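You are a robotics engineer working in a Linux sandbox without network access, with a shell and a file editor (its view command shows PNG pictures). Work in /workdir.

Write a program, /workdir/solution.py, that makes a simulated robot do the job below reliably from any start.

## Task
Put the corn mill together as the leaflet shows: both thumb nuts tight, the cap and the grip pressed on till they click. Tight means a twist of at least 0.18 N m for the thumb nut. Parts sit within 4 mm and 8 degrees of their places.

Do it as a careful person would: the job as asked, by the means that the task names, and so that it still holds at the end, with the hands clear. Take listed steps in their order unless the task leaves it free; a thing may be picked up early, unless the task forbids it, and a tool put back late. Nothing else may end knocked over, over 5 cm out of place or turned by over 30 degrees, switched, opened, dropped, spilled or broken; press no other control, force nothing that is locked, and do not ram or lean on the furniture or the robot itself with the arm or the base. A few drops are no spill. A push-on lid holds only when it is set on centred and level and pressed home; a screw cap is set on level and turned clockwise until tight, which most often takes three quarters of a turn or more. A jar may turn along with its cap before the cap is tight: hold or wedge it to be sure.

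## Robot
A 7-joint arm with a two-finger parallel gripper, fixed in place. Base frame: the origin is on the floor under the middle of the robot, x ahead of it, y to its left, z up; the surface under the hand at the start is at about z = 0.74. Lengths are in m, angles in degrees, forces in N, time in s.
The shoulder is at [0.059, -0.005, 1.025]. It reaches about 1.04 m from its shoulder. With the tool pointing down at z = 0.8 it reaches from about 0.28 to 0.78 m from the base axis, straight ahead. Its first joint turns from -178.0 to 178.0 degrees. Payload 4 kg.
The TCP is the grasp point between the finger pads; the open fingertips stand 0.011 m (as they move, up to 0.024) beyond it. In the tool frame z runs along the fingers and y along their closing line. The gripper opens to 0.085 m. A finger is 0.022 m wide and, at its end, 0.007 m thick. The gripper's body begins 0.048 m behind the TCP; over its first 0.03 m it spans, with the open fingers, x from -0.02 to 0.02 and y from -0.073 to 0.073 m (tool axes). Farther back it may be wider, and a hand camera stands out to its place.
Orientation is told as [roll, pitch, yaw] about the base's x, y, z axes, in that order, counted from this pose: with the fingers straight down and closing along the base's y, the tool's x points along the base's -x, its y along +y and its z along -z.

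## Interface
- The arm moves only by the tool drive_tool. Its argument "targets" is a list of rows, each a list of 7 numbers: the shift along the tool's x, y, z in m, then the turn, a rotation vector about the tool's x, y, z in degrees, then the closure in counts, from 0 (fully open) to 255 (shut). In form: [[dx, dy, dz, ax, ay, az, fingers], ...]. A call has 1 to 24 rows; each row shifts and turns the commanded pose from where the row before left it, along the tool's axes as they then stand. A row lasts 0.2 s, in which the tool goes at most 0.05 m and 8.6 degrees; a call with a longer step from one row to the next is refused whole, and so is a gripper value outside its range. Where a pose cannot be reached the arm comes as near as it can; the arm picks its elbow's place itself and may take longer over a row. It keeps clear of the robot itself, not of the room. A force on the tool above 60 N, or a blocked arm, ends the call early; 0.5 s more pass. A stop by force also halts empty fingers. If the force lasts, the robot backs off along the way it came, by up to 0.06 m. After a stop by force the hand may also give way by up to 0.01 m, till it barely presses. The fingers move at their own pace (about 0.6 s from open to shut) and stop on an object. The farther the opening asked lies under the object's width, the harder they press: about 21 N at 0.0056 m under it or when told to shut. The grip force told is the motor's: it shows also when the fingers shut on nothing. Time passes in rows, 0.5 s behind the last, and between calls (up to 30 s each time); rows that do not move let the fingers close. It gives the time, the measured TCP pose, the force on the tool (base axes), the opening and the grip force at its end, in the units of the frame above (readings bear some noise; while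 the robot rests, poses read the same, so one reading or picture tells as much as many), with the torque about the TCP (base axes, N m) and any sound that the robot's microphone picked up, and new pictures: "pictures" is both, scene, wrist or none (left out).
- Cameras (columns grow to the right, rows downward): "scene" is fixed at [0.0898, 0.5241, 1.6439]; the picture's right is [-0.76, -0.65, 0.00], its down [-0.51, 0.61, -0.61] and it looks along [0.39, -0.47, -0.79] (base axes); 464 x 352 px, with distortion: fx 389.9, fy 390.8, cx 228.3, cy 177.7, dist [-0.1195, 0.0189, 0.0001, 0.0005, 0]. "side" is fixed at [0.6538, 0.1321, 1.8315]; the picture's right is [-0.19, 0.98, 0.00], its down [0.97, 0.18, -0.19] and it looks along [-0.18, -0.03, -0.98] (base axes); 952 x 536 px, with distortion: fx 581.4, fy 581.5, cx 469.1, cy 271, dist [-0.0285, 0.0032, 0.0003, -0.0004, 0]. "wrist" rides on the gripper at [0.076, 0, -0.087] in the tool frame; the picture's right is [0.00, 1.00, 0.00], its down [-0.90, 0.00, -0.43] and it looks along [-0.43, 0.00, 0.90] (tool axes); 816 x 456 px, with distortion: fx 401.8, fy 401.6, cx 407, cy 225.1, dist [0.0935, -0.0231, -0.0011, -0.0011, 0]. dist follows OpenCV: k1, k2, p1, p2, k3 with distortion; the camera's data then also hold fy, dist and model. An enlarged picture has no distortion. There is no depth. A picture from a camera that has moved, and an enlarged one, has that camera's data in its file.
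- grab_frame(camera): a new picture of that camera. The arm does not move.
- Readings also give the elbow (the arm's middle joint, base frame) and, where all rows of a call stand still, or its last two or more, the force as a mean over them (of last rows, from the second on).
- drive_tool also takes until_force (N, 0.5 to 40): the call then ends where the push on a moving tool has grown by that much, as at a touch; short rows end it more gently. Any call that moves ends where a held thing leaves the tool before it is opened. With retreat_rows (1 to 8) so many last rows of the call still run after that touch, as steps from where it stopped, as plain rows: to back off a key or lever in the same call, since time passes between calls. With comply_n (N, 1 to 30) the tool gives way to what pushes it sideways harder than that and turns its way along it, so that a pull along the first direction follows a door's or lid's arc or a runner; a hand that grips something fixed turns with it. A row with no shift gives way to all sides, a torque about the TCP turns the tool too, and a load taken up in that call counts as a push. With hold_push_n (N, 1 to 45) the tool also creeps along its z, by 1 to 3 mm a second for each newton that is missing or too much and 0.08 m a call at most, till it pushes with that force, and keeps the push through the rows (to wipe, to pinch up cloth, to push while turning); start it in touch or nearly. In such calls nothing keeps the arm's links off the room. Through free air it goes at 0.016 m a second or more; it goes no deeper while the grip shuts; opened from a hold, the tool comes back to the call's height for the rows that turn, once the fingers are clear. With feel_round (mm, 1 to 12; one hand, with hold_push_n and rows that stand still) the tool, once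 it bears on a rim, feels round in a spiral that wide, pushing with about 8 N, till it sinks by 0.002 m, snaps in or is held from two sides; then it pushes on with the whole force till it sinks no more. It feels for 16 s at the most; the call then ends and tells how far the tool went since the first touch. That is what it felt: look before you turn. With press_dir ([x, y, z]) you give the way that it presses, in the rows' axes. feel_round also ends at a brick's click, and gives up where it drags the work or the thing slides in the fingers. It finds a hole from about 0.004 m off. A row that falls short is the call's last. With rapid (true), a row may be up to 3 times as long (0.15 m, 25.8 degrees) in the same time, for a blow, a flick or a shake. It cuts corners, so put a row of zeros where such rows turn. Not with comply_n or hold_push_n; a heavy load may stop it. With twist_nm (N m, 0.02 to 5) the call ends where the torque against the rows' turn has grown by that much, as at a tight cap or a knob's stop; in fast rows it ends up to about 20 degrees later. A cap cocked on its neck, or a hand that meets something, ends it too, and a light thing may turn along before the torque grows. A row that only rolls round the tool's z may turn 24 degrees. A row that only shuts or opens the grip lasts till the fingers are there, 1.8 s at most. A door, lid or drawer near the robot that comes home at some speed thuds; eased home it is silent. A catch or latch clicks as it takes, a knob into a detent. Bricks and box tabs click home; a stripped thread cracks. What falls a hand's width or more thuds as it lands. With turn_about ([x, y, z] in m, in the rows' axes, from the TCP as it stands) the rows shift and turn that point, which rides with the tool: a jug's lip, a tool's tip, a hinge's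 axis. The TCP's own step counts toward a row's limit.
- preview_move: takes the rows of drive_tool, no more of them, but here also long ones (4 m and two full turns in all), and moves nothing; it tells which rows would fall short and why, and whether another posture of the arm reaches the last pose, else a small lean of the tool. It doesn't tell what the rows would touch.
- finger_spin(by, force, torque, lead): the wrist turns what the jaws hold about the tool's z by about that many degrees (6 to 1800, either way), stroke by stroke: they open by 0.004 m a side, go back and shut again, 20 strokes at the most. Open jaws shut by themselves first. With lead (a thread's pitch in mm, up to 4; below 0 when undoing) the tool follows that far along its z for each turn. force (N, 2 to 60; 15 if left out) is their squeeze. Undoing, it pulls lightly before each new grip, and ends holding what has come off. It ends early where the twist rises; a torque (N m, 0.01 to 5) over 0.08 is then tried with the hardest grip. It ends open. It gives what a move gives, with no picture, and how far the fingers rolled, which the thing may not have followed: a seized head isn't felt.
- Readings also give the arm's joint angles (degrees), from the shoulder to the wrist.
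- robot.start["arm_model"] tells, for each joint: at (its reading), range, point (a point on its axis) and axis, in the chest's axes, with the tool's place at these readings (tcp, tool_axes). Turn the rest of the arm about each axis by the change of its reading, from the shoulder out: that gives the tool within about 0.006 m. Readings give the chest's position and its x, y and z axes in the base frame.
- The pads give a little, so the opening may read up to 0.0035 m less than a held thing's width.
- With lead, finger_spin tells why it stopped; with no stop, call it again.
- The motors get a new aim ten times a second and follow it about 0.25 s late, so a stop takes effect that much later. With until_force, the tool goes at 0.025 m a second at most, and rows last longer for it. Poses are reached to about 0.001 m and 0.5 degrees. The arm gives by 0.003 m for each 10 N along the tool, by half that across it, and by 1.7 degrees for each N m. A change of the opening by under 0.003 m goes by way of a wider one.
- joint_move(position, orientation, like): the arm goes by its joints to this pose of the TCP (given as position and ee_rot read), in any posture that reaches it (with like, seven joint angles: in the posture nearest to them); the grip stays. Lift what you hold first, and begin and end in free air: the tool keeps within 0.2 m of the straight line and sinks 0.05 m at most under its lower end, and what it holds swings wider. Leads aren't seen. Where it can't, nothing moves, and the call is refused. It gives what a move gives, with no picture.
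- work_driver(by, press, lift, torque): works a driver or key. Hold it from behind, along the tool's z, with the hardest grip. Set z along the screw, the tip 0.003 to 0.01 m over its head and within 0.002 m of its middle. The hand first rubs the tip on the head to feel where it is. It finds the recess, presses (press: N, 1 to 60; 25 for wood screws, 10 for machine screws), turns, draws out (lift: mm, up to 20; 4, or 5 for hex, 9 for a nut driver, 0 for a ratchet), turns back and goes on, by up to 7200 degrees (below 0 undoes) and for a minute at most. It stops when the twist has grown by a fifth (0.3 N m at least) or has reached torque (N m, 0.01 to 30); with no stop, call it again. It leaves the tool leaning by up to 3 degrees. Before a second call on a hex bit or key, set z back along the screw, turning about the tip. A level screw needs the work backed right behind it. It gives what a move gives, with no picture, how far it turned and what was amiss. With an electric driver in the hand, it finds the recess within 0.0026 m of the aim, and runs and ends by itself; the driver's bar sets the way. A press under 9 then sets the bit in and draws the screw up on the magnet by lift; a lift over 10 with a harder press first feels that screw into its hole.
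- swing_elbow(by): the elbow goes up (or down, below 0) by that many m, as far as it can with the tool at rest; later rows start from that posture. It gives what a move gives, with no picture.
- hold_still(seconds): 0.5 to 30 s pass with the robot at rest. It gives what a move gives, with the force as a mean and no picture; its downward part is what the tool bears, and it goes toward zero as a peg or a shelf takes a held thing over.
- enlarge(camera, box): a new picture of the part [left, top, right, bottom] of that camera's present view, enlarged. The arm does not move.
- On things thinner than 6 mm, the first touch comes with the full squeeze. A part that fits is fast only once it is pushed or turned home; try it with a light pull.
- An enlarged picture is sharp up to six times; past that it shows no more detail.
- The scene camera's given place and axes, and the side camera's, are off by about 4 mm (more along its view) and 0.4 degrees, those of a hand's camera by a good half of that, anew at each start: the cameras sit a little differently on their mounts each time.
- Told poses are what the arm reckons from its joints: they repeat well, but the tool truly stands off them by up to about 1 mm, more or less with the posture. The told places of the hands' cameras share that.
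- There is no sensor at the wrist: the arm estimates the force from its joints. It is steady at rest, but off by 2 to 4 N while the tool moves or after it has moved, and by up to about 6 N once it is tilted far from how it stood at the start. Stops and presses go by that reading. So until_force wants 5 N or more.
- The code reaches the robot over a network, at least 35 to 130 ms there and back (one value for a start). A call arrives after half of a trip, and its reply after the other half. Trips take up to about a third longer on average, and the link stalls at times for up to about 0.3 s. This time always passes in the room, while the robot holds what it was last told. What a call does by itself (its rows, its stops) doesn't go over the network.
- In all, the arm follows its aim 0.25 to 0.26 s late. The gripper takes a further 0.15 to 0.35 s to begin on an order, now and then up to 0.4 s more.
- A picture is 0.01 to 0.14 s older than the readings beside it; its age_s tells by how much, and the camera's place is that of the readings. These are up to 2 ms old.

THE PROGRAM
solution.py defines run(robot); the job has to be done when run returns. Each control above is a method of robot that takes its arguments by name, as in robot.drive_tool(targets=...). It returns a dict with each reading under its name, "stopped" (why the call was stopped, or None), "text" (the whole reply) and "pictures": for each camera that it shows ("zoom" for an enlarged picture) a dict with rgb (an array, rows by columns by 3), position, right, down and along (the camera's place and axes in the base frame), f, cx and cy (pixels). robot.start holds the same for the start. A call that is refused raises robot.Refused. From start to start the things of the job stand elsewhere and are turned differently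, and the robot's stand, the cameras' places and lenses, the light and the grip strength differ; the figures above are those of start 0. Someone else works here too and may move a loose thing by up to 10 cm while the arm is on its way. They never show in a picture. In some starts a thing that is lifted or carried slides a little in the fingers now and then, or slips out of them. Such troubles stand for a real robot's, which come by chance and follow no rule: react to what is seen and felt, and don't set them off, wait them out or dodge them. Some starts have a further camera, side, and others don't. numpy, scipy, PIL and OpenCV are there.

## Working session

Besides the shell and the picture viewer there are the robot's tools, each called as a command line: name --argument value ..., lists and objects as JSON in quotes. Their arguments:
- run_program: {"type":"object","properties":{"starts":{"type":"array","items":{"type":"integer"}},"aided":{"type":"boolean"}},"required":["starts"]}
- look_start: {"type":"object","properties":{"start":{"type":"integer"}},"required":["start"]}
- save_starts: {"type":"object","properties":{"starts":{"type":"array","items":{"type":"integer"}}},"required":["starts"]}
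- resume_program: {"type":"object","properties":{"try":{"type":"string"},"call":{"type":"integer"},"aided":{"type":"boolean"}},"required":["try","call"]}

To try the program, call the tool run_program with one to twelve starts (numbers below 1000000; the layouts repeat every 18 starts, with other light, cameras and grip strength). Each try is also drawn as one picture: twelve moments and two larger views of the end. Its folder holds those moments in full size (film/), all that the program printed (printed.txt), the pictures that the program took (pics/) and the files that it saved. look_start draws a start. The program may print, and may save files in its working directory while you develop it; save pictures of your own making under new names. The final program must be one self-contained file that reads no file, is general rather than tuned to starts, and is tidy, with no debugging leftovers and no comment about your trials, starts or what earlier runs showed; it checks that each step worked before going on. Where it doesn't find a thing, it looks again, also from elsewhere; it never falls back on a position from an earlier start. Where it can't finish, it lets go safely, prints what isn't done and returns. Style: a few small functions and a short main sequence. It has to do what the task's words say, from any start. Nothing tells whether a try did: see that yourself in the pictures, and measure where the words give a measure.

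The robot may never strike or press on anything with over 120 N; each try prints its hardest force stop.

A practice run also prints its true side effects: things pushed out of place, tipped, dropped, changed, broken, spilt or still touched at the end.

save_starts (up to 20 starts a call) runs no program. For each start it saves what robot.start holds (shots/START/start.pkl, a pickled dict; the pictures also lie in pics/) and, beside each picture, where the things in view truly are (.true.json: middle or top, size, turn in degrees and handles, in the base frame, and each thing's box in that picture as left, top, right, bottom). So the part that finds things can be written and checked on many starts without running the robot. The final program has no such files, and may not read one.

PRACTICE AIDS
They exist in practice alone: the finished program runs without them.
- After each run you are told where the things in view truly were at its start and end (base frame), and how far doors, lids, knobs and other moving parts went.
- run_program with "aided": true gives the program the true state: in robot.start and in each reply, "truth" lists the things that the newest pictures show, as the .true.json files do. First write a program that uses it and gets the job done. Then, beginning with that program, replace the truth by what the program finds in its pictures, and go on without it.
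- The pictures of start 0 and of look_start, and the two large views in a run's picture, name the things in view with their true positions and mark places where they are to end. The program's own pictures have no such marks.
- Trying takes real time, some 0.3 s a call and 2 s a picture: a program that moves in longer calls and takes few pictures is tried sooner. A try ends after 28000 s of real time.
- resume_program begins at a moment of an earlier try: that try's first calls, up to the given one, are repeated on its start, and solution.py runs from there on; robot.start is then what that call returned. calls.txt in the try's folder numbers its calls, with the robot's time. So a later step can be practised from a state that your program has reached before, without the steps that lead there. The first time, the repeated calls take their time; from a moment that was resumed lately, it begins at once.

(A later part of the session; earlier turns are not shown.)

```bash
cd /workdir && cat src/00_head.py src/10_geom.py src/20_parts.py
```

```text
"""Puts the corn mill together."""
import collections
import functools
import itertools

import cv2
import numpy as np
from scipy.spatial import ConvexHull
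from scipy.spatial.transform import Rotation


# ---------------------------------------------------------------- poses

X, Y, Z = np.eye(3)
MM = 1e-3


def unit(v):
    return v / (np.linalg.norm(v, axis=-1, keepdims=True) + 1e-12)


def turn(axis, degrees):
    return cv2.Rodrigues(unit(np.asarray(axis, float)) * np.radians(degrees))[0]


def rotvec(R):
    return Rotation.from_matrix(R).as_rotvec()


def angle_of(R):
    return np.degrees(np.arccos(np.clip((np.trace(R[:3, :3]) - 1) / 2, -1, 1)))


def between(a, b):
    return np.degrees(np.arccos(np.clip(unit(a) @ unit(b), -1, 1)))


def swing(a, b):
    """The shortest rotation that takes direction a to direction b."""
    axis = np.cross(a, b)
    if np.linalg.norm(axis) < 1e-9:
        axis = np.cross(a, X if abs(a[0]) < 0.9 else Y)
    return turn(axis, between(a, b))


def pose(p=(0, 0, 0), R=np.eye(3)):
    T = np.eye(4)
    T[:3, :3], T[:3, 3] = R, p
    return T


def inverse(T):
    return pose(-T[:3, :3].T @ T[:3, 3], T[:3, :3].T)


def apply(T, points):
    return points @ T[:3, :3].T + T[:3, 3]


def shifted(T, by):
    return pose(T[:3, 3] + by, T[:3, :3])


def heading(v):
    return np.degrees(np.arctan2(v[1], v[0]))


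def tilt_of(T):
    return between(T[:3, 2], Z)


def wrap(degrees, period=360):
    return (degrees + period / 2) % period - period / 2


# ---------------------------------------------------------------- solids (given in mm)

class Box:
    def __init__(self, x0, x1, y0, y1, z0, z1):
        self.low, self.high = np.array([x0, y0, z0]) * MM, np.array([x1, y1, z1]) * MM

    def distance(self, points):
        d = np.abs(points - (self.low + self.high) / 2) - (self.high - self.low) / 2
        return np.linalg.norm(np.maximum(d, 0), axis=-1) + np.minimum(d.max(-1), 0)

    def edges(self, gap):
        """Rows of: point, tangent, the normals of the two faces, crease flag, length."""
        rows, axes = [], np.eye(3)
        for i, a, b in itertools.product(range(3), (-1, 1), (-1, 1)):
            j, k, size = (i + 1) % 3, (i + 2) % 3, self.high - self.low
            count = int(size[i] / gap + 0.73) or 1
            middle = (self.low + self.high + a * size * axes[j] + b * size * axes[k]) / 2
            for s in (np.arange(count) + 0.5) / count - 0.5:
                rows.append([*(middle + s * size * axes[i]), *axes[i], *(a * axes[j]), *(b * axes[k]), 1,
                             size[i] / count])
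        return np.array(rows)


class Lathe:
    """A turned solid; its (radius, height) outline runs counter-clockwise."""

    def __init__(self, outline, x=0, y=0, R=np.eye(3), z=0):
        self.outline, self.T = np.array(outline, float) * MM, pose(np.array([x, y, z]) * MM, R)
        r, (z0, z1) = self.outline[:, 0].max(), (self.outline[:, 1].min(), self.outline[:, 1].max())
        corners = apply(self.T, np.array(list(itertools.product((-r, r), (-r, r), (z0, z1)))))
        self.low, self.high = corners.min(0), corners.max(0)

    def distance(self, points):
        local = apply(inverse(self.T), points)
        r, z = np.hypot(local[..., 0], local[..., 1]), local[..., 2]
        square, inside = np.full(r.shape, np.inf), np.zeros(r.shape, bool)
        for (r0, z0), (r1, z1) in zip(self.outline, np.roll(self.outline, -1, 0)):
            if r0 or r1:
                t = np.clip(((r - r0) * (r1 - r0) + (z - z0) * (z1 - z0)) / ((r1 - r0) ** 2 + (z1 - z0) ** 2), 0, 1)
                square = np.minimum(square, (r - r0 - t * (r1 - r0)) ** 2 + (z - z0 - t * (z1 - z0)) ** 2)
                if z0 != z1:
                    inside ^= ((z0 > z) != (z1 > z)) & (r < r0 + (z - z0) * (r1 - r0) / (z1 - z0))
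        return np.sqrt(square) * np.where(inside, -1, 1)

    def edges(self, gap):
        along = np.roll(self.outline, -1, 0) - self.outline
        normals, rows = unit(along[:, ::-1] * [1, -1]), []

        def spun(v, a):
            return np.stack([v[0] * np.cos(a), v[0] * np.sin(a), v[1] + 0 * a], 1)

        for i, (corner, step) in enumerate(zip(self.outline, along)):
            if corner[0]:
                count = max(12, int(2 * np.pi * corner[0] / gap))
                a = np.arange(count) * 2 * np.pi / count
                rows.append(np.c_[spun(corner, a), spun((1, 0), a + np.pi / 2), spun(normals[i - 1], a),
                                  spun(normals[i], a), np.full(count, normals[i - 1] @ normals[i] < 0.76),
                                  np.full(count, 2 * np.pi * corner[0] / count)])
            if abs(normals[i, 0]) > 0.05 and corner[0] + abs(step[0]):
                count, a = int(np.linalg.norm(step) / gap + 0.73) or 1, np.radians(np.arange(0, 360, 9))
                for s in (np.arange(count) + 0.5) / count:
                    rows.append(np.c_[spun(corner + s * step, a), spun(unit(step), a),
                                      spun(normals[i], a - np.radians(4.5)), spun(normals[i], a + np.radians(4.5)),
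                                      0 * a, 0 * a + np.linalg.norm(step) / count])
        rows = np.vstack(rows)
        rows[:, :12] = (rows[:, :12].reshape(-1, 4, 3) @ self.T[:3, :3].T).reshape(-1, 12)
        rows[:, :3] += self.T[:3, 3]
        return rows


class Link:
    """A bar with round ends that runs from a to b in the y-z plane."""

    def __init__(self, a, b, radius, half_width):
        self.a, self.b, self.radius, self.half = np.array(a) * MM, np.array(b) * MM, radius * MM, half_width * MM
        self.low = np.r_[-self.half, np.minimum(self.a, self.b) - self.radius]
        self.high = np.r_[self.half, np.maximum(self.a, self.b) + self.radius]

    def distance(self, points):
        off, run = points[..., 1:] - self.a, self.b - self.a
        flat = np.linalg.norm(off - np.clip(off @ run / (run @ run), 0, 1)[..., None] * run, axis=-1) - self.radius
        side = np.abs(points[..., 0]) - self.half
        return np.hypot(np.maximum(flat, 0), np.maximum(side, 0)) + np.minimum(np.maximum(flat, side), 0)


def rod(radius, z0, z1, **place):
    return Lathe([(0, z0), (radius, z0), (radius, z1), (0, z1)], **place)


def tube(inner, outer, z0, z1):
    return Lathe([(inner, z0), (outer, z0), (outer, z1), (inner, z1)])


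def hole(radius, x, z, side):
    """The edge rows of a round hole in a face that looks up (side 1) or down (side -1)."""
    a = np.radians(np.arange(0, 360, 20))
    c, s, o = np.cos(a), np.sin(a), np.zeros(len(a))
    return np.c_[(x + radius * c) * MM, radius * s * MM, o + z * MM, -s, c, o, o, o, o + side, o, o, o + side,
                 o + 1, o + 2 * np.pi * radius * MM / len(a)]


def seam(start, end, normal):
    """The edge rows of a straight mark on a face."""
    start, end = np.array(start) * MM, np.array(end) * MM
    count = int(np.linalg.norm(end - start) / (1.5 * MM) + 0.73)
    return np.array([[*(start + s * (end - start)), *unit(end - start), *normal, *normal, 1,
                      np.linalg.norm(end - start) / count] for s in (np.arange(count) + 0.5) / count])


class Shape:
    """A union of solids, with samples of the edges that can show in a picture."""

    def __init__(self, solids, marks=(), gap=1.5):
        self.solids, self.marks, self.gap = solids, list(marks), gap * MM
        self.low = np.min([s.low for s in solids], 0)
        self.high = np.max([s.high for s in solids], 0)
        self.middle, self.radius = (self.low + self.high) / 2, np.linalg.norm(self.high - self.low) / 2

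    def distance(self, points):
        return np.min([s.distance(points) for s in self.solids], 0)

    def edges(self):
        rows = np.vstack([s.edges(self.gap) for s in self.solids])
        free = [self.distance(rows[:, :3] + 0.4 * MM * rows[:, k:k + 3]) > 0.2 * MM for k in (6, 9)]
        return np.vstack([rows[free[0] & free[1]], *self.marks])

    def cloud(self):
        """Points spread over the surface."""
        parts = []
        for solid in self.solids:
            step = np.clip(np.linalg.norm(solid.high - solid.low) / 25, 2.5 * MM, 7 * MM)
            ranges = [np.linspace(a, b, int((b - a) / step) + 2) for a, b in zip(solid.low, solid.high)]
            points = np.stack(np.meshgrid(*ranges), -1).reshape(-1, 3)
            points = points[np.abs(solid.distance(points)) < 0.6 * step]
            slope = np.stack([solid.distance(points + e) - solid.distance(points - e) for e in np.eye(3) * 1e-5], 1)
            parts.append(points - solid.distance(points)[:, None] * unit(slope))
        points = np.vstack(parts)
        return points[self.distance(points) > -0.5 * MM]

    def gap_to(self, points, limit):
        """The least distance to any of the points (in this shape's frame), up to the limit."""
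        points = points[((points > self.low - limit) & (points < self.high + limit)).all(1)]
        for solid in self.solids:
            near = points[((points > solid.low - max(limit, 0)) & (points < solid.high + max(limit, 0))).all(1)]
            if len(near):
                limit = min(limit, solid.distance(near).min())
        return limit

    def hull(self):
        return self.cloud[ConvexHull(self.cloud).vertices]

    def hides(self, points, eye):
        """Which of the points (in this shape's frame) lie behind the shape as seen from the eye."""
        ray = unit(eye - points)
        t0, t1 = (self.low - points) / (ray + 1e-12), (self.high - points) / (ray + 1e-12)
        at = np.maximum(np.minimum(t0, t1).max(1), 0.8 * MM)
        end = np.minimum(np.maximum(t0, t1).min(1), np.linalg.norm(eye - points, axis=1) - 30 * MM)
        hidden, live = np.zeros(len(points), bool), np.flatnonzero(at < end)
        while len(live):
            steps = np.minimum(at[live, None] + np.arange(8) * 1.5 * MM, end[live, None])
            d = self.distance(points[live, None] + steps[..., None] * ray[live, None])
            hidden[live] = d.min(1) < -0.15 * MM
            at[live] += 12 * MM + np.maximum(d[:, -1] - 1.5 * MM, 0)
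            live = live[~hidden[live] & (at[live] < end[live])]
        return hidden

    def outline(self, eye):
        """The edge rows that show from an eye given in this shape's frame."""
        rows = self.edges
        ray = unit(eye - rows[:, :3])
        a, b = (ray * rows[:, 6:9]).sum(1), (ray * rows[:, 9:12]).sum(1)
        rows = rows[((a > 0) != (b > 0)) | ((rows[:, 12] > 0) & (np.maximum(a, b) > 0))]
        return rows[~self.hides(rows[:, :3], eye)]
# ---------------------------------------------------------------- the mill's parts and the hand

TABLE = 0.74
POST, CRANK_ARM = 68, 95

BODY = Shape([Box(-84.3, 84.3, -74.3, 74.3, 0, 12), Box(-81.7, 81.7, -65.7, 65.7, 74.3, 82),
              Box(-70, -30, -60, 60, 12, 74.3), Box(30, 70, -60, 60, 12, 74.3), Box(-30, 30, -60, 60, 56, 74.3),
              Box(-30, 30, 48, 60, 12, 56), tube(29, 35.9, 82, 92),
              *(rod(7, 82, 152.4, x=x) for x in (-POST, POST)), *(rod(3, 152.4, 171, x=x) for x in (-POST, POST))],
             gap=2.5)
DRAWER = Shape([Box(-27.8, -24.2, -33, 61, 0, 40), Box(24.2, 27.8, -33, 61, 0, 40), Box(-24.2, 24.2, 57.4, 61, 0, 40),
                Box(-24.2, 24.2, -33, -29.4, 0, 40), Box(-24.2, 24.2, -29.4, 57.4, 0, 4),
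                Box(-27.8, 27.8, -41, -33, 0, 40),
                Lathe([(0, 0), (4, 0), (4, 9), (8.5, 10.3), (8.5, 19.3), (0, 19.3)], y=-41, z=20.5, R=turn(X, 90))], gap=2)
RING = Shape([tube(19.6, 28, 0, 25.5)])
SPINDLE = Shape([Lathe([(0, 0), (17.5, 0), (17.5, 2.7), (6, 28.2), (6, 99), (0, 99)]), Box(-3.8, 3.8, -3.8, 3.8, 99, 115),
                 rod(2.5, 115, 125.6)], gap=1.2)
HOPPER = Shape([Lathe([(29.3, 0), (32.3, 0), (32.3, 16.4), (50.4, 38.5), (50.4, 52), (47.1, 52), (47.1, 40),
                       (29.3, 17.5)])], gap=2)
BAR = Shape([Box(-82, 82, -12, 12, 0, 10)], [hole(r, x, z, side) for r, x in ((6.5, 0), (3.6, POST), (3.6, -POST))
                                             for z, side in ((10, 1), (0, -1))])
NUT = Shape([Lathe([(3.3, 0), (8, 0), (8, 4.8), (13.6, 4.8), (13.6, 14.4), (13.1, 15.5), (3.3, 15.5)])], gap=1)
CRANK = Shape([Box(-12, 12, -12, -4.2, 0, 14), Box(-12, 12, 4.2, 12, 0, 14), Box(-12, -4.2, -4.2, 4.2, 0, 14),
               Box(4.2, 12, -4.2, 4.2, 0, 14), Box(12, 90, -6.6, 6.6, 0, 10), rod(11.6, 0, 10, x=CRANK_ARM),
               rod(3.5, 10, 30, x=CRANK_ARM)])
CAP = Shape([Lathe([(2.8, 0), (10.8, 0), (10.8, 13), (9.3, 16), (4.5, 18.6), (0, 19), (0, 12), (2.8, 12)])], gap=1)
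GRIP = Shape([Lathe([(4, 0), (11.9, 0), (11.9, 23.5), (15, 27.5), (15, 35.7), (12.6, 39.2), (6, 41.7), (0, 42), (0, 22),
                     (4, 22)])], gap=1)
BOARD = Shape([Box(-125, 125, -125, 125, 0, 12)], gap=4)
PIN = Shape([rod(2.5, 117, 126.4)], gap=0.5)
TOWER = Shape([rod(51, 92, 144), Box(-82, 82, -14, 14, 152, 178), Box(-12, 107, -12, 12, 178, 218)])
PILLAR = Shape([rod(1, 0, 150)])
LEAFLET = Shape([Box(-210, 210, 0, 4, 3, 303)], gap=5)

CAMERA = pose(np.array([75.6, 0, -87.6]) * MM, turn(Y, -25.49) @ turn(Z, 90))
OPEN = 85.2


def fingertip(width):
    """How far (mm) the fingertips stand beyond the TCP at this opening (mm)."""
    return np.sqrt(57 ** 2 - ((width - 11) / 2) ** 2) - 32.9


def pads(width):
    tip, inner = fingertip(width), width / 2
    sides = [sorted([s * inner, s * (inner + 6.75)]) for s in (-1, 1)]
    return Shape([Box(-11, 11, *y, tip - 37.5, tip - 2.5) for y in sides],
                 [seam([11, y, tip - 37.5], [11, y, tip - 2.5], X) for y in (inner + 1.6, -inner - 1.6)], gap=1)


@functools.cache
def hand(width):
    tip, inner = fingertip(width), width / 2
    joint, heel = np.array([inner + 7.2, tip - 44.2]), np.array([inner + 25.1, tip - 50.7])
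    knuckle = np.radians(-6.8 + 45.8 * (1 - width / OPEN))
    elbow = np.array([30.6 + 31.7 * np.cos(knuckle), -83.8 + 31.7 * np.sin(knuckle)])
    links = [((12.7, -77.3), joint, 6, 19.5), (joint, heel, 6.5, 9), (heel, elbow, 6.5, 13.5),
             (elbow, (30.6, -83.8), 6.5, 13.5)]
    solids = [Box(-20, 20, -38, 38, -100, -62), rod(43, -145, -82), rod(48, -340, -145),
              Box(40, 104, -25, 25, -135, -76), Box(0, 92, -55, 55, -215, -150)]
    for s in (-1, 1):
        solids += [Box(-11, 11, *sorted([s * inner, s * (inner + 7)]), tip - 37.5, tip),
                   Box(-7.5, 7.5, *sorted([s * (inner + 7), s * (inner + 13.5)]), tip - 44, tip - 7)]
        solids += [Link(np.multiply(a, (s, 1)), np.multiply(b, (s, 1)), r, half) for a, b, r, half in links]
    return Shape(solids)


class Grasp:
    """T is where the tool stands in a part's frame when it holds it, and take where it stands before it shuts."""

    def __init__(self, T, width, lean, cost, take=None):
        self.T, self.width, self.lean, self.cost, self.take = T, width, lean, cost, T if take is None else take


def grasps(width, low, high, spot=(0, 0), flat=0, wanted=12, cost=0.0, both=False, tips=None):
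    """Grasps that close along the part's y on a face from height low to high, flat mm to each side of spot."""
    face = np.array([(x, z) for x in np.linspace(-flat, flat, 5) for z in np.linspace(low, high, 25)])
    found = []
    for lean, side, tip in itertools.product((0, 12, -12, 24, -24, 35, -35, 45, -45, 60, -60, 75, -75, 90, -90),
                                             (0, 4, -4, 7, -7), tips or np.arange(low - 2, high - 2, 2.0)):
        R = turn(Y, lean) @ DOWN
        end = np.array([0, 0, tip]) + side * R[:, 0] + 5 * (abs(lean) > 60) * R[:, 2]
        across, back = ((face - end[::2]) @ R[::2, k] for k in (0, 2))
        touching = face[(np.abs(across) < 10.5) & (back < -0.5) & (back > -35)]
        length = np.ptp(touching[:, 1]) if len(touching) else 0
        if length >= 0.38 * wanted and (side * lean > 0 or not side or abs(lean) >= 45):
            T = pose((end + [*spot, 0] - fingertip(width) * R[:, 2]) * MM, R)
            price = cost + 3 * max(0, 1 - length / wanted) + (lean / 50) ** 2 + abs(side) / 12 + 0.01 * (high - tip)
            found += [Grasp(T @ pose(R=turn(Z, a)), width, lean, price) for a in ((0, 180) if both else (0,))]
    return found


def sideways(found):
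    """The same grasps for a part that is held along its x."""
    return [Grasp(pose(R=turn(Z, 90)) @ g.T, g.width, g.lean, g.cost) for g in found]


def askew(found, spot):
    """The grasps that lean far, begun at a slant about the spot: the part swings in line as the fingers shut."""
    pivot = pose(np.r_[spot, 0] * MM)
    return [Grasp(g.T, g.width, g.lean, g.cost + 2, pivot @ pose(R=turn(Z, a)) @ inverse(pivot) @ g.T)
            for g in found if abs(g.lean) in (35, 45) for a in (-14, 14)]


class Thing:
    """A thing on the table: T is its pose if known, and score how well it matched in a close look."""

    def __init__(self, name, shape, tint, period=360, rests=(), grasps=(), home=(0, 0, 0), entry=(0,), lean=0):
        """period is the turn about its z that changes nothing, and rests are the other ways it can lie. home is
        a part's place on the mill, entry the heights over it at which the part meets a close fit, and lean how
        far the hand may lean while putting it there."""
        self.name, self.shape, self.tint, self.period, self.rests = name, shape, tint, period, [np.eye(3), *rests]
        self.grasps = sorted(grasps, key=lambda g: g.cost)
        self.home, self.entry, self.lean = pose(np.array(home) * MM), np.array(entry) * MM, lean
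        self.T, self.score, self.mounted, self.misses = None, None, False, []

    @property
    def middle(self):
        return apply(self.T, self.shape.middle)

    def alike(self, T):
        """The poses that look like T; for a round thing that leans, one of them has its y level."""
        if self.period < 90 and 2 < tilt_of(T) < 178:
            T = T @ pose(R=turn(Z, heading(T[2, :2])))
        return [T @ pose(R=turn(Z, a)) for a in range(0, 360, self.period)]

    def resting(self, R, spot, level):
        """Its pose when it lies turned by R on a level, with its middle over the spot."""
        return pose(np.r_[(spot - R @ self.shape.middle)[:2], level - (self.shape.hull @ R[2]).min()], R)


def tipped(axis, *angles):
    return [turn(axis, a) for a in angles]


def mill_parts():
    """The loose parts, in the leaflet's order."""
    drawer, bar = grasps(56, 4, 40, (-30, 0), 8, 20, both=True), []
    for spot in itertools.product((-15, 20), (-26, 26)):
        drawer += grasps(3.6, 20, 40, spot, 8, 16, 1.5, True, (22, 28))
    for x in (0, 22, -22, 40, -40):
        across = grasps(24, 0, 10, (x, 0), 9, 7, abs(x) / 40, True)
        bar += across + askew(across, (x, 0))
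    crank = grasps(24, 0, 14, (0, 0), 9, 10, both=True) + grasps(13.2, 0, 10, (32, 0), 9, 7, 1.0, True) \
        + sideways(grasps(7, 12, 29, (0, -CRANK_ARM), wanted=14, cost=6, both=True))
    return [Thing("drawer", DRAWER, "wood", 360, tipped(Y, 90, -90, 180), sideways(drawer), (0, -26, 12), (0,), 35),
            Thing("ring", RING, "grey", 15, tipped(Y, 90), grasps(55, 1, 25), (0, 0, 82), (10,), 35),
            Thing("spindle", SPINDLE, "grey", 15, tipped(Y, 97),
                  grasps(12, 45, 98, wanted=28, tips=range(50, 90, 6)), (0, 0, 82), (25.5,), 24),
            Thing("hopper", HOPPER, "copper", 15, tipped(Y, 65, 180),
                  grasps(4.6, 40, 52, (0, 48.3), wanted=10, both=True), (0, 0, 92), (116, 16), 35),
            Thing("bar", BAR, "red", 180, tipped(X, 90), bar, (0, 0, 152.4), (55.5, 19), 35),
            *(Thing("nut", NUT, "brass", 15, tipped(Y, 90, 180), grasps(28, 5, 15, wanted=10), (x, 0, 162.4), (9,), 0)
              for x in (-POST, POST)),
            Thing("crank", CRANK, "grey", 360, [*tipped(X, 90, -90), turn(Y, 171)], crank, (0, 0, 181), (27,), 35),
            Thing("cap", CAP, "brass", 15, tipped(Y, 90), grasps(22, 0, 13, wanted=9), (0, 0, 198.8), (9,), 0),
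            Thing("grip", GRIP, "brown", 15, tipped(Y, 84),
                  grasps(30, 27, 36, wanted=8, tips=range(10, 30, 3)), (CRANK_ARM, 0, 191), (20,), 24)]
```

```bash
cd /workdir && cat src/30_fit.py src/35_search.py
```

```text
# ---------------------------------------------------------------- fitting shapes to pictures

class Mount:
    """The correction of the hand camera's told pose, and how well it is known."""

    def __init__(self):
        self.T, self.stiff = np.eye(4), np.diag(1 / spread(2.5, 0.3) ** 2)


class View:
    """An undistorted picture with its camera; covers are the posed shapes that may hide things in it."""

    def __init__(self, picture, mount, covers=()):
        right, down, along = (np.array(picture[k], float) for k in ("right", "down", "along"))
        R = Rotation.from_matrix(np.stack([right, down, along], 1)).as_matrix()
        self.told, self.mount, self.covers = pose(picture["position"], R), mount, list(covers)
        self.rgb, self.f, self.centre = picture["rgb"], picture["f"], np.array([picture["cx"], picture["cy"]])
        self.size, self.slopes, self.sway = np.array(self.rgb.shape[1::-1]), {}, np.eye(4)

    @property
    def T(self):
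        return self.told @ self.mount.T @ self.sway

    def project(self, points):
        local = apply(inverse(self.T), points)
        depth = np.maximum(local[..., 2], 1e-3)
        return local[..., :2] / depth[..., None] * self.f + self.centre, depth

    def on_level(self, pixels, z):
        ray = np.concatenate([(np.asarray(pixels) - self.centre) / self.f, np.ones(np.shape(pixels)[:-1] + (1,))], -1)
        ray, eye = ray @ self.T[:3, :3].T, self.T[:3, 3]
        return eye + ray * ((z - eye[2]) / np.minimum(ray[..., 2:], -0.05))

    def shows(self, points, others=(), margin=3):
        pixels, _ = self.project(points)
        seen = ((pixels > margin) & (pixels < self.size - 1 - margin)).all(1)
        for shape, T in [*self.covers, *others]:
            back, index = inverse(T), np.flatnonzero(seen)
            seen[index] = ~shape.hides(apply(back, points[index]), apply(back, self.T[:3, 3]))
        return seen

    def slope(self, pixels, blur):
        """The colour's slopes along columns and rows at the pixels, per width of the blur."""
        if blur not in self.slopes:
            soft = cv2.GaussianBlur(np.log(self.rgb.astype(np.float32) + 25), (0, 0), blur)
            self.slopes[blur] = [cv2.Sobel(soft, -1, *d, scale=1000 * np.hypot(blur, 0.9)).astype(np.int16)
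                                 for d in ((1, 0), (0, 1))]
        return [sample(g, pixels) / np.float32(8000) for g in self.slopes[blur]]


def sample(image, pixels):
    flat = pixels.reshape(-1, 2).astype(np.float32)
    padded = np.resize(flat, (len(flat) // 512 + 1, 512, 2))
    values = cv2.remap(image, padded, None, cv2.INTER_LINEAR, borderMode=cv2.BORDER_REPLICATE)
    return values.reshape(-1, *image.shape[2:])[:len(flat)].reshape(pixels.shape[:-1] + image.shape[2:])


def edge_strength(view, pixels, normal, blur, faint=0.03):
    gx, gy = view.slope(pixels, blur)
    nx, ny = normal[..., :1], normal[..., 1:]
    across, along = np.linalg.norm(gx * nx + gy * ny, axis=-1), np.linalg.norm(gy * nx - gx * ny, axis=-1)
    clean = np.maximum(across - 1.5 * along, 0)
    return across, clean ** 2 / (clean ** 2 + faint ** 2)


def projected_edges(view, rows, T):
    pixels, depth = view.project(apply(T, rows[:, :3]))
    step = view.project(apply(T, rows[:, :3] + rows[:, 3:6] * MM))[0] - pixels
    weight = rows[:, 13] / MM * np.minimum(np.linalg.norm(step, axis=1) * depth / view.f / MM, 1)
    return pixels, unit(step[:, ::-1] * [1, -1]), depth, weight


class Matches:
    """The picture's edges that lie across from each visible edge sample of a posed shape."""

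    def __init__(self, view, shape, T, reach, others=()):
        rows = shape.outline(apply(inverse(T), view.T[:3, 3]))
        whole = projected_edges(view, rows, T)[3].sum()
        self.view, self.rows = view, rows[view.shows(apply(T, rows[:, :3]), others)]
        self.pixels, self.normal, depth, self.weight = projected_edges(view, self.rows, T)
        self.share = self.weight.sum() / max(whole, 1e-9)
        self.scale = view.project(apply(T, shape.middle))[1] / view.f
        span = max(2.5 * reach / self.scale, 3)
        blur = 0.8 * 2 ** int(np.clip(np.log2(span / 7), 0, 2))
        steps = np.arange(-int(span / blur) - 1, int(span / blur) + 2) * blur
        normal = self.normal[:, None]
        raw, good = edge_strength(view, self.pixels[:, None] + steps[:, None] * normal, normal, blur)
        a, b, c = raw[:, :-2], raw[:, 1:-1], raw[:, 2:]
        self.strength = good[:, 1:-1] * ((b > a) & (b >= c)) * (b / (raw.max(1, keepdims=True) + 1e-6)) ** 0.3
        self.offset = steps[1:-1] + blur * np.clip((c - a) / np.maximum(4 * b - 2 * a - 2 * c, 1e-6), -0.5, 0.5)

    def pull(self, T, width):
        """For each sample: how far (m) its edge lies off, and how sure that is."""
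        moved = ((self.view.project(apply(T, self.rows[:, :3]))[0] - self.pixels) * self.normal).sum(1)
        off = (self.offset - moved[:, None]) * self.scale
        chance = self.strength * np.exp(-0.5 * (off / max(width, 0.8 * self.scale)) ** 2)
        total = chance.sum(1)
        return (chance * off).sum(1) / (total + 1e-9), total / (total + 0.15), chance.max(1, initial=0)

    def directions(self, T):
        """World points, and the unit moves of them that shift the samples across their edges."""
        points = apply(T, self.rows[:, :3])
        local = apply(inverse(self.view.T), points)
        across = np.c_[self.normal, -(self.normal * local[:, :2]).sum(1) / local[:, 2]]
        return points, (across * (self.view.f * self.scale / local[:, 2:])) @ self.view.T[:3, :3].T


def spread(shift, degrees):
    return np.r_[np.broadcast_to(shift, 3) * MM, np.radians(np.broadcast_to(degrees, 3))]


def nudge(x):
    return pose(x[:3], cv2.Rodrigues(x[3:])[0])


def fit(shape, start, views, loose, reaches=(3, 1.5, 0.7, 0.4), others=(), axes=np.eye(3), learn=False, pivot=None):
    """Moves a shape from the start pose till its edges lie on those of the pictures.

    loose is the expected error of the start pose along and about the axes, at the pivot or else the middle; with
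    learn, the camera's mount is corrected too. Returns the pose and the share of edges that match."""
    pivot = shape.middle if pivot is None else pivot
    frame, mount, mounted = pose(apply(start, pivot), axes), views[0].mount, views[0].mount.T
    sway = spread(0.25, 0.02) if len(views) > 1 else spread(1e-4, 1e-5)
    stiff = np.diag(1 / np.r_[loose, spread(1e-4, 1e-5), np.tile(sway, len(views))] ** 2)
    if learn:
        stiff[6:12, 6:12] = mount.stiff
    T, x = start, np.zeros(len(stiff))
    for reach in np.array(reaches) * MM:
        found = [Matches(view, shape, T, reach, others) for view in views]
        for width in reach * np.array([1.0, 1.0, 0.8, 0.7, 0.6]):
            H, g = stiff.copy(), -stiff @ x
            for i, m in enumerate(found):
                off, sure, _ = m.pull(T, width)
                (points, across), eye = m.directions(T), m.view.T
                camera = -np.c_[across @ eye[:3, :3], np.cross(points - eye[:3, 3], across) @ eye[:3, :3]]
                J = np.c_[across @ axes, np.cross(points - apply(T, pivot), across) @ axes, camera, camera]
                w = m.weight * sure / (12 * max(width, 0.8 * m.scale) ** 2)
                index = np.r_[:12, 12 + 6 * i:18 + 6 * i]
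                H[np.ix_(index, index)] += J.T @ (J * w[:, None])
                g[index] += J.T @ (w * off)
            x = x + 1.3 * np.linalg.solve(H, g)
            T = frame @ nudge(x[:6]) @ inverse(frame) @ start
            mount.T = mounted @ nudge(x[6:12] * learn)
            for i, view in enumerate(views):
                view.sway = nudge(x[12 + 6 * i:18 + 6 * i])
    if learn:
        mount.stiff = np.linalg.inv(np.linalg.inv(H)[6:12, 6:12] + np.diag(spread(0.1, 0.03) ** 2))
    matched = sum(m.weight @ m.pull(T, 0.5 * MM)[2] for m in found) / max(sum(m.weight.sum() for m in found), 1e-9)
    for view in views:
        view.sway = np.eye(4)
    return T, matched * min(1, max(m.share for m in found) / 0.2)


# ---------------------------------------------------------------- searching the table

# For each tint, the ranges of its redness and its yellowness.
TINTS = {"wood": (-0.13, 0.07, 0.15, 0.55), "grey": (-0.07, 0.13, -0.3, 0.21), "brass": (-0.9, -0.09, 0.5, 2.5),
         "copper": (0.06, 0.6, 0.48, 1.5), "red": (0.3, 1.5, -0.3, 0.42), "brown": (0.07, 0.3, 0.18, 0.6)}


def tint_share(colours, tint):
    red, green, blue = np.moveaxis(np.log(colours.astype(np.float32) + 8), -1, 0)
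    yellowness = green - blue
    redness, (r0, r1, y0, y1) = red - green - 0.6 * yellowness, TINTS[tint]
    inside = np.minimum(np.minimum(redness - r0, r1 - redness), np.minimum(yellowness - y0, y1 - yellowness) / 2)
    return np.clip(inside / 0.05 + 0.5, 0, 1)


def cover_mask(view, covers):
    mask = np.zeros(view.rgb.shape[:2], np.uint8)
    for shape, T in covers:
        for solid in shape.solids:
            pixels, depth = view.project(apply(T, solid_hull(solid)))
            if (depth > 0.02).sum() > 2:
                cv2.fillConvexPoly(mask, cv2.convexHull(pixels[depth > 0.02].astype(np.int32)), 1)
    return cv2.dilate(mask, np.ones((7, 7), np.uint8)) > 0


@functools.cache
def solid_hull(solid):
    return Shape([solid]).hull


@functools.cache
def stencil(thing, rest):
    """How a resting thing shows from above: edge points, their tangents, points on it and points around it."""
    T, shape = thing.resting(thing.rests[rest], np.zeros(3), 0), thing.shape
    eyes = apply(inverse(T), np.array([(0, 0, 1), (0.3, 0, 1), (-0.3, 0, 1), (0, 0.3, 1), (0, -0.3, 1)]))
    rows = np.vstack([shape.outline(eye) for eye in eyes])
    rows = rows[apply(T, rows[:, :3])[:, 2] < 0.13]
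    rows = rows[np.argsort(np.arctan2(*apply(T, rows[:, :3])[:, :2].T))]
    rows = rows[np.searchsorted(np.cumsum(rows[:, 13]), (np.arange(50) + 0.5) / 50 * rows[:, 13].sum())]
    tops = apply(T, shape.cloud[~shape.hides(shape.cloud, eyes[0])])
    tops, luck = tops[tops[:, 2] < 0.13], np.random.default_rng(0)
    around = luck.choice(tops, 600) + unit(luck.normal(size=(600, 3)) * [1, 1, 0]) * 9 * MM
    around = around[shape.distance(apply(inverse(T), around)) > 6 * MM]
    around = around[~shape.hides(apply(inverse(T), around), eyes[0])]
    return apply(T, rows[:, :3]), rows[:, 3:6] @ T[:3, :3].T, luck.choice(tops, 25), luck.choice(around, 25)


class Survey:
    """The edges and tints that pictures from above agree on, on a grid of level layers over the table."""
    CELL, LAYER, CORNER, SIZE, RIM = 4 * MM, 6 * MM, np.array([-0.2, -1.0]), (310, 470), 30000

    def __init__(self, views):
        self.views, self.layers = views, {}
        self.spots = np.indices(self.SIZE).reshape(2, -1).T * self.CELL + self.CORNER
        self.maps = [self.features(view) for view in views]
        for view, features in zip(views, self.maps):
            features[cover_mask(view, view.covers)] = features[[0, -1]] = features[:, [0, -1]] = 0

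    def features(self, view):
        """Per pixel, from 0 to 50: edges that run in eight directions, any edge, the tints, and a one."""
        pixels = np.indices(view.size, np.float32).T
        normals = [unit(view.T[:3, :2].T @ turn(Z, 22.5 * k) @ Y).astype(np.float32) for k in range(8)]
        edges = [edge_strength(view, pixels, normal, 0.8, 0.06)[1] for normal in normals]
        edges = [cv2.blur(cv2.dilate(e, np.ones((3, 3))), (3, 3)) for e in [*edges, np.max(edges, 0) ** 2]]
        tints = [tint_share(cv2.blur(view.rgb, (2, 2)), tint) for tint in TINTS]
        return np.dstack([np.uint8(50 * m) for m in edges + tints] + [np.ones(pixels.shape[:2], np.uint8)])

    def cover(self, covers):
        """From now on leaves out what these posed shapes hide."""
        if covers:
            self.layers = {}
            for view, features in zip(self.views, self.maps):
                features[cover_mask(view, covers)] = 0

    def layer(self, index):
        if index not in self.layers:
            total = np.zeros((len(self.spots), 16), np.float32)
            for view, features in zip(self.views, self.maps):
                pixels, _ = view.project(np.c_[self.spots, np.full(len(self.spots), TABLE + index * self.LAYER)])
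                column, row = np.clip(np.rint(pixels), 0, view.size - 1).astype(int).T
                total += features[row, column]
            mean = np.uint8(total[:, :15] / (10 * total[:, 15:] + 1) + 0.5)
            self.layers[index] = np.pad(mean.T, ((0, 0), (self.RIM, self.RIM))).copy()
        return self.layers[index]

    def napkin(self):
        """The shape and pose of a mound that takes in the checked napkin, or two Nones."""
        layer = self.layer(4)[:, self.RIM:-self.RIM].reshape(-1, *self.SIZE).astype(np.float32) / 5
        edges, red = (cv2.blur(layer[k], (9, 9)) for k in (8, 9 + list(TINTS).index("red")))
        checked = cv2.morphologyEx(np.uint8((edges > 0.4) & (red > 0.08)), cv2.MORPH_OPEN, np.ones((13, 13)))
        count, labels, stats, _ = cv2.connectedComponentsWithStats(checked)
        if count > 1:
            spots = self.spots[labels.ravel() == 1 + stats[1:, cv2.CC_STAT_AREA].argmax()]
            r = np.sqrt(len(spots) / np.pi) * self.CELL / MM
            return Shape([Lathe([(0, 0), (r, 0), (r, 20), (r - 15, 42), (0, 42)])]), pose([*spots.mean(0), TABLE])
        return None, None

    def total(self, points, channels):
        """For each spot, the sum of the channels at these offsets from it."""
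        total = np.zeros(len(self.spots), np.uint8)
        starts = np.rint(points[:, :2] / self.CELL).astype(int) @ [self.SIZE[1], 1] + self.RIM
        for index, channel, start in zip(np.rint(points[:, 2] / self.LAYER).astype(int), channels, starts):
            total += self.layer(index)[channel, start:start + len(total)]
        return total.astype(np.int16)

    def proposals(self, thing, rest, level, count):
        """The likeliest poses of a thing that rests in this way on a level: (score, pose)."""
        edges, tangents, tops, around = stencil(thing, rest)
        period = thing.period if abs(thing.rests[rest][2, 2]) > 0.99 else 360
        yaws = np.linspace(0, period, int(np.radians(period) * thing.shape.radius / (7 * MM)) + 1, endpoint=False)
        tint, best = [9 + list(TINTS).index(thing.tint)] * 25, np.zeros(len(self.spots), np.int32)
        for i, yaw in enumerate(yaws):
            T = pose((level - TABLE) * Z, turn(Z, yaw))
            runs = np.where(np.abs(tangents[:, 2]) > 0.9, 8, np.rint((heading(tangents.T) + yaw) / 22.5) % 8)
            score = 3 * self.total(apply(T, edges), runs.astype(int))
            if thing.tint != "wood":
                score += 3 * self.total(apply(T, tops), tint) - 3 * self.total(apply(T, around), tint)
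            np.maximum(best, score.astype(np.int32) * 256 + i, out=best)
        grid = best.reshape(self.SIZE).astype(np.float32)
        peaks = np.flatnonzero((grid == cv2.dilate(grid, np.ones((7, 7)))) & (grid > 256 * 250))
        return [(best[k] // 256 / 750, thing.resting(turn(Z, yaws[best[k] % 256]) @ thing.rests[rest],
                                                     np.r_[self.spots[k], 0], level))
                for k in peaks[np.argsort(-best[peaks])[:count]]]
```

```bash
cd /workdir && cat src/40_arm.py src/50_bench.py
```

```text
# ---------------------------------------------------------------- the arm

DOWN = np.diag([-1.0, 1.0, -1.0])


class Trouble(Exception):
    """A step did not work as planned."""


def blend(a, b, share):
    turned = cv2.Rodrigues(share * rotvec(a[:3, :3].T @ b[:3, :3]))[0]
    return pose(a[:3, 3] + share * (b[:3, 3] - a[:3, 3]), a[:3, :3] @ turned)


def line(a, b, step, degrees=8.0):
    count = int(max(np.linalg.norm(b[:3, 3] - a[:3, 3]) / step, angle_of(inverse(a) @ b) / degrees)) + 1
    return [blend(a, b, (i + 1) / count) for i in range(count)]


def backed(T, by):
    return shifted(T, -by * T[:3, 2])


class Arm:
    """Moves the tool; aim is the commanded pose, which the rows of a call build on."""

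    def __init__(self, robot):
        self.robot, self.reading, self.opening, self.clicked = robot, robot.start, OPEN, False
        self.aim = self.pose
        model = robot.start["arm_model"]
        points = np.array([*model["point"], model["tcp"]]) + robot.start["chest position"]
        self.shoulder = np.r_[points[0, :2], points[1, 2]]
        self.upper, self.fore, self.wrist = (np.linalg.norm(points[i + 2] - points[i]) for i in (1, 3, 5))

    @property
    def pose(self):
        return pose(self.reading["position"], Rotation.from_euler("xyz", self.reading["ee_rot"], True).as_matrix() @ DOWN)

    @property
    def width(self):
        return self.reading["width"] / MM

    def joints(self, T):
        """The six angles of the elbow-up posture for a tool pose, and how far (m) the wrist is stretched."""
        span = T[:3, 3] - self.wrist * T[:3, 2] - self.shoulder
        length = np.linalg.norm(span)
        elbow = np.arccos(np.clip((length ** 2 - self.upper ** 2 - self.fore ** 2) / (2 * self.upper * self.fore), -1, 1))
        lift = np.arccos(span[2] / length) - np.arctan2(self.fore * np.sin(elbow), self.upper + self.fore * np.cos(elbow))
        R = (turn(Z, heading(span)) @ turn(Y, np.degrees(lift + elbow))).T @ T[:3, :3]
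        wrist = np.arctan2(R[1, 2], R[0, 2]), np.arccos(np.clip(R[2, 2], -1, 1)), np.arctan2(-R[2, 1], R[2, 0])
        return np.r_[heading(span), np.degrees([lift, elbow, *wrist])], length

    def tool_at(self, q):
        upper = turn(Z, q[0]) @ turn(Y, q[1])
        fore = upper @ turn(Y, q[2])
        R = fore @ turn(Z, q[3]) @ turn(Y, q[4]) @ turn(Z, q[5] + 180)
        return pose(self.shoulder + self.upper * upper[:, 2] + self.fore * fore[:, 2] + self.wrist * R[:, 2], R)

    def strain(self, T):
        """Zero for a pose in easy reach, one and more for a pose out of reach."""
        q, length = self.joints(T)
        return max(0, (length - self.upper - self.fore + 0.04) / 0.034, (q[2] - 128) / 12, (abs(q[3]) - 60) / 40,
                   (q[4] - 102) / 11, (30 - q[4]) / 15, (abs(q[5]) - 135) / 25)

    def call(self, control, **arguments):
        """Calls one of the robot's controls and keeps its readings. Returns why it was stopped, or None."""
        try:
            self.reading = getattr(self.robot, control)(**arguments)
        except self.robot.Refused as refusal:
            raise Trouble(f"{control} was refused: {refusal}") from refusal
        self.clicked |= "snap" in str(self.reading.get("heard"))
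        return self.reading["stopped"]

    def drive(self, path, **options):
        """Follows poses one row apart. Returns whether a touch ended that early."""
        counts = int(np.clip(round(3 * (OPEN - self.opening)), 0, 255))
        for i in range(0, len(path), 24):
            poses = [self.aim, *path[i:i + 24]]
            steps = [inverse(a) @ b for a, b in zip(poses, poses[1:])]
            rows = [[*d[:3, 3].tolist(), *np.degrees(rotvec(d[:3, :3])).tolist(), counts] for d in steps]
            stopped = self.call("drive_tool", targets=rows, **options)
            self.aim = poses[-1]
            if stopped:
                self.resume(poses)
                if "as much as was asked" not in stopped:
                    raise Trouble(f"the arm was stopped: {stopped}")
                return True
        return False

    def resume(self, poses):
        """Sets the aim after a call that ended somewhere along these poses."""
        here = self.pose
        nearest = min(poses, key=lambda T: np.linalg.norm(T[:3, 3] - here[:3, 3]) + angle_of(inverse(T) @ here) * MM)
        self.aim = pose(here[:3, 3], (nearest if angle_of(inverse(nearest) @ here) < 1.5 else here)[:3, :3])

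    def follow(self, path, **options):
        """A move through free air."""
        self.drive(path, **options)
        off = inverse(self.aim) @ self.pose
        if np.linalg.norm(off[:3, 3]) > 1.5 * MM or angle_of(off) > 1:
            self.resume([self.aim])

    def move(self, T, step=0.04):
        self.follow(line(self.aim, T, step))

    def settle(self, T, point=np.zeros(3), within=0.3 * MM):
        """Brings a point of the tool to where the pose T has it, against the play of the joints."""
        for _ in range(5):
            error = apply(T, point) - apply(self.pose, point)
            if np.linalg.norm(error) < within:
                break
            self.drive(line(self.aim, shifted(self.aim, error), 0.02))

    def feel(self, T, force=6, step=2 * MM):
        """Moves to T, unless a push of this force stops it twice in one place or with a click. Returns whether so."""
        for _ in range(6):
            before = self.pose[:3, 3]
            if not self.drive(line(self.aim, T, step, 2), until_force=force):
                return False
            if np.linalg.norm(self.pose[:3, 3] - before) < 1.2 * MM or self.clicked:
                break
        return True

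    def fingers(self, opening):
        self.opening = opening
        self.drive([self.aim])

    def unroll(self):
        """Rolls the last joint back to the middle of its range."""
        angle = self.reading["joint angles"][6]
        self.follow([self.aim @ pose(R=turn(Z, a)) for a in np.linspace(0, angle, int(abs(angle) / 20) + 2)[1:]])

    def twisted(self):
        """Whether the arm has left the elbow-up posture that the planning counts on."""
        angles, q = self.reading["joint angles"], self.joints(self.pose)[0]
        return abs(angles[2]) > 60 or abs(angles[6] + q[5]) > 90 or angles[3] < 0 or angles[5] < 0

    def lift_elbow(self):
        """Swings the elbow back up if it has drifted to a side."""
        for _ in range(3):
            if 28 < abs(self.reading["joint angles"][2]) < 120 and self.reading["joint angles"][3] > 20:
                self.call("swing_elbow", by=0.3)

    def unwind(self, T):
        """Goes by the joints to this pose, in the elbow-up posture."""
        q = self.joints(T)[0]
        angles = Rotation.from_matrix(T[:3, :3] @ DOWN).as_euler("xyz", True)
        self.call("joint_move", position=T[:3, 3].tolist(), orientation=angles.tolist(),
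                  like=[float(a) for a in (q[0], q[1], 0, q[2], -q[3], q[4], -q[5])])
        self.aim = T
        self.resume([T])

    def sweep(self, stops, step, degrees):
        """Poses through the stops, between which every joint turns the short and steady way."""
        path, marks = [], np.linspace(0, 1, 41)
        for a, b in zip(stops, stops[1:]):
            qa, qb = self.joints(a)[0], self.joints(b)[0]
            fine = [self.tool_at(qa + s * (qb - qa)) for s in marks]
            rows = np.cumsum([0] + [max(np.linalg.norm((p - q)[:3, 3]) / step, angle_of(inverse(p) @ q) / degrees, 1e-9)
                                    for p, q in zip(fine, fine[1:])])
            shares = np.interp(np.linspace(0, rows[-1], int(rows[-1]) + 2)[1:-1], rows, marks)
            path += [self.tool_at(qa + s * (qb - qa)) for s in shares] + [b]
        return path


# ---------------------------------------------------------------- the bench: what stands where, and ways round it

HOVER = 0.02
Plan = collections.namedtuple("Plan", "cost grasp start spare goal")


class Bench:
    def __init__(self, robot):
        self.robot, self.arm, self.mount, self.lens = robot, Arm(robot), Mount(), robot.start["pictures"]["wrist"]
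        self.mill, self.parts = Thing("mill", BODY, "grey", 180), mill_parts()
        self.leaflet, self.boards = Thing("leaflet", LEAFLET, "grey"), [Thing("board", BOARD, "wood", 90) for _ in "ab"]
        self.leaflet.rests, self.napkin = tipped(X, -30), Thing("napkin", None, "red")
        self.tower = Thing("tower", TOWER, "grey")
        self.scenery, self.footing = [self.leaflet, self.napkin, self.tower, *self.boards], []
        self.held, self.hold, self.grasp, self.refused = None, None, None, []

    def loose(self):
        return [part for part in self.parts if not part.mounted]

    def shift_mill(self, T):
        for part in self.parts:
            if part.mounted:
                part.T = T @ inverse(self.mill.T) @ part.T
        self.mill.T = T

    def standing(self, *without):
        return [t for t in [self.mill, *self.parts, *self.scenery]
                if t.T is not None and t is not self.held and t not in without]

    def others(self, *without):
        return [(t.shape, t.T) for t in self.standing(*without)]

    def gap(self, shape, T, limit, without=(), table=True):
        """How near (m) a posed shape comes to the table and the things on it, up to the limit."""
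        back = inverse(T)
        gap = min(limit, apply(T, shape.hull)[:, 2].min() - TABLE) if table else limit
        things = self.standing(*without)
        reach = shape.distance(apply(back, np.array([t.middle for t in things]))) if things else []
        for thing, distance in zip(things, reach):
            if distance < thing.shape.radius + gap:
                gap = thing.shape.gap_to(apply(inverse(thing.T) @ T, shape.cloud), gap) if thing in self.scenery \
                    else shape.gap_to(apply(back @ thing.T, thing.shape.cloud), gap)
        return gap

    def passes(self, path, margin, floor=TABLE):
        """Whether the hand and its load keep the margin from everything, and stay over the floor level."""
        widths = {round(self.arm.width)} | (set() if self.held else {round(self.arm.opening)})
        bodies = [(hand(w), np.eye(4)) for w in widths] + ([(self.held.shape, self.hold)] if self.held else [])
        return all(self.arm.strain(T) < 1.35 and apply(T @ offset, shape.hull)[:, 2].min() > floor
                   and self.gap(shape, T @ offset, margin) >= margin for T in path for shape, offset in bodies)

    def raised(self, T, level):
        """The pose lifted toward a level as far as the joints allow, and drawn in as far as the reach asks."""
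        arm, inward = self.arm, unit((self.arm.shoulder - T[:3, 3]) * [1, 1, 0])
        for height in np.linspace(max(level - T[2, 3], 0), 0, 9):
            lifted = shifted(T, height * Z)
            while arm.joints(lifted)[1] > arm.upper + arm.fore - 0.012:
                lifted = shifted(lifted, 0.005 * inward)
            if arm.strain(lifted) < 1.2:
                break
        return lifted

    def routes(self, start, end):
        """Lists of poses in the air to sweep through, the lowest and most direct first."""
        def drawn_in(T, level):
            yaw = heading(swing(T[:3, 2], -Z) @ T[:3, 1]) - 90
            spot = self.arm.shoulder * [1, 1, 0] + 0.45 * unit((T[:3, 3] - self.arm.shoulder) * [1, 1, 0])
            return pose(spot + level * Z, turn(Z, yaw) @ DOWN)

        for detour in (False, True):
            for level in np.arange(min(start[2, 3], end[2, 3]), 1.25, 0.025):
                a, b = self.raised(start, level), self.raised(end, level)
                yield [a, drawn_in(a, level), drawn_in(b, level), b] if detour else [a, b]

    def way_to(self, T):
        """The stops of the best free route to a pose."""
        start = self.arm.aim
        for margin, floor in ((0.02, 0.035 if self.held else 0.1), (0.006, 0.02)):
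            for stops in self.routes(start, T):
                slanted = [p for a, b in ((stops[0], start), (stops[-1], T)) for p in line(a, b, 0.02)[:-1]
                           if np.linalg.norm((a - b)[:2, 3]) > 0.012]
                if self.passes(self.arm.sweep(stops, 0.025, 10), margin, TABLE + floor) and self.passes(slanted, 3 * MM):
                    return stops
        raise Trouble("no free way for the hand")

    def travel(self, T, opening=None):
        """Goes to a pose in free air, over whatever stands between; the fingers take a new opening on the way."""
        arm, start, before = self.arm, self.arm.aim, self.arm.opening
        arm.opening = after = before if opening is None else opening
        far = np.linalg.norm(T[:3, 3] - start[:3, 3]) > 0.1 or angle_of(inverse(start) @ T) > 20
        if not far and self.passes(line(start, T, 0.01, 4)[:-1], 3 * MM):
            return arm.move(T)
        stops = self.way_to(T)
        arm.lift_elbow()
        path = line(start, stops[0], 0.04)
        if after != before:
            arm.opening = before
            arm.follow(path)
            arm.opening, path = after, []
        path += [stops[0]] + arm.sweep(stops, *((0.04, 8) if self.held else (0.09, 18))) + [stops[-1]]
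        arm.follow(path + line(stops[-1], T, 0.04), **({} if self.held else {"rapid": True}))
        arm.lift_elbow()

    def picture(self, points=None, margin=0.01):
        """A new picture from the hand, enlarged on the points."""
        box = [0, 0, *self.lens["rgb"].shape[1::-1]]
        if points is not None:
            local = apply(inverse(self.arm.pose @ CAMERA), points)
            pixels = local[:, :2] / local[:, 2:] * self.lens["f"] + [self.lens["cx"], self.lens["cy"]]
            rim = margin * self.lens["f"] / local[:, 2].min()
            size = np.array(box[2:])
            low, high = np.clip(pixels.min(0) - rim, 0, size), np.clip(pixels.max(0) + rim, 0, size)
            half = size / 2 * np.clip(((high - low) / size).max(), 0.2, 1)
            middle = np.clip((low + high) / 2, half, size - half)
            box = [int(v) for v in (*(middle - half), *(middle + half))]
        view = View(self.robot.enlarge(camera="wrist", box=box)["pictures"]["zoom"], self.mount)
        view.tool = pose(self.arm.pose[:3, 3], view.told[:3, :3] @ CAMERA[:3, :3].T)
        view.told = view.tool @ CAMERA
        view.covers = [(hand(round(self.arm.width)), view.tool)]
        return view

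    # ------------------------------------------------------------ choosing grasps

    def pose_cost(self, T):
        tilt = np.degrees(np.arccos(np.clip(-T[2, 2], -1, 1)))
        strain = self.arm.strain(T) if tilt < 62 else 1
        return 1.5 * strain ** 2 + (tilt / 40) ** 2 + (tilt / 55) ** 4 if strain < 1 else np.inf

    def room_cost(self, thing, T, width, ways, spare):
        """The cost of the hand's nearness to things while it holds at T, and opens by spare mm a side."""
        wide, gap = min(round(width + 2 * spare), 85), 6 * MM
        for shape, at in [(hand(wide), T), (hand(round(width)), T)] + [(hand(wide), shifted(T, w)) for w in ways]:
            gap = self.gap(shape, at, gap, [thing], table=False)
            low = apply(at, shape.hull)[:, 2].min() - TABLE
            if min(gap, low) < 1.2 * MM:
                return np.inf
        return 2 * (1 - gap / (6 * MM)) ** 2

    def best(self, thing, width, tools, ways, spares, bound):
        """The cheapest of the tool poses at which to hold a thing: (cost, its index, spare)."""
        choice = (bound, None, None)
        costs = [self.pose_cost(T) if abs(T[2, 1]) < 0.5 else np.inf for T in tools]
        for i in np.argsort(costs):
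            for spare, extra in spares:
                if costs[i] + extra < choice[0]:
                    path = ways(tools[i])
                    if all(self.arm.strain(shifted(tools[i], w)) < 1 for w in path):
                        cost = costs[i] + extra + self.room_cost(thing, tools[i], width, path, spare)
                        choice = min(choice, (cost, i, spare), key=lambda c: c[0])
        return choice

    def best_place(self, thing, grasp, goals, entry, bound=np.inf):
        """The cheapest of the goals for a thing held by this grasp: (cost, goal or None)."""
        def ways(T):
            return [-s * T[:3, 2] for s in (0.015, 0.04)] + [(entry + HOVER * Z) * s for s in (0.15, 0.3, 0.6, 1)]

        cost, index, _ = self.best(thing, grasp.width, [T @ grasp.T for T in goals], ways, [(2.5, 0)], bound)
        return cost, None if index is None else goals[index]

    def plan(self, thing, goals, entry=0 * Z, lean=90, bound=14):
        """The cheapest way to take a thing to one of the goals, or None."""
        def ways(T):
            return [-s * T[:3, 2] for s in (0.012, 0.03, 0.06)] + [0.02 * Z]

        choice, starts = None, thing.alike(thing.T)
        for grasp in thing.grasps:
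            if grasp.cost < bound and abs(grasp.lean) <= lean:
                taking, index, spare = self.best(thing, grasp.width, [T @ grasp.take for T in starts], ways,
                                                 [(7, 0), (3.5, 0.6)], bound - grasp.cost)
                if index is not None and hand(min(round(grasp.width + 2 * spare), 85)).gap_to(
                        apply(inverse(grasp.take), thing.shape.cloud), MM) >= MM:
                    putting, goal = self.best_place(thing, grasp, goals, entry, bound - grasp.cost - taking)
                    if goal is not None:
                        bound = grasp.cost + taking + putting
                        choice = Plan(bound, grasp, starts[index], spare, goal)
        return choice
```

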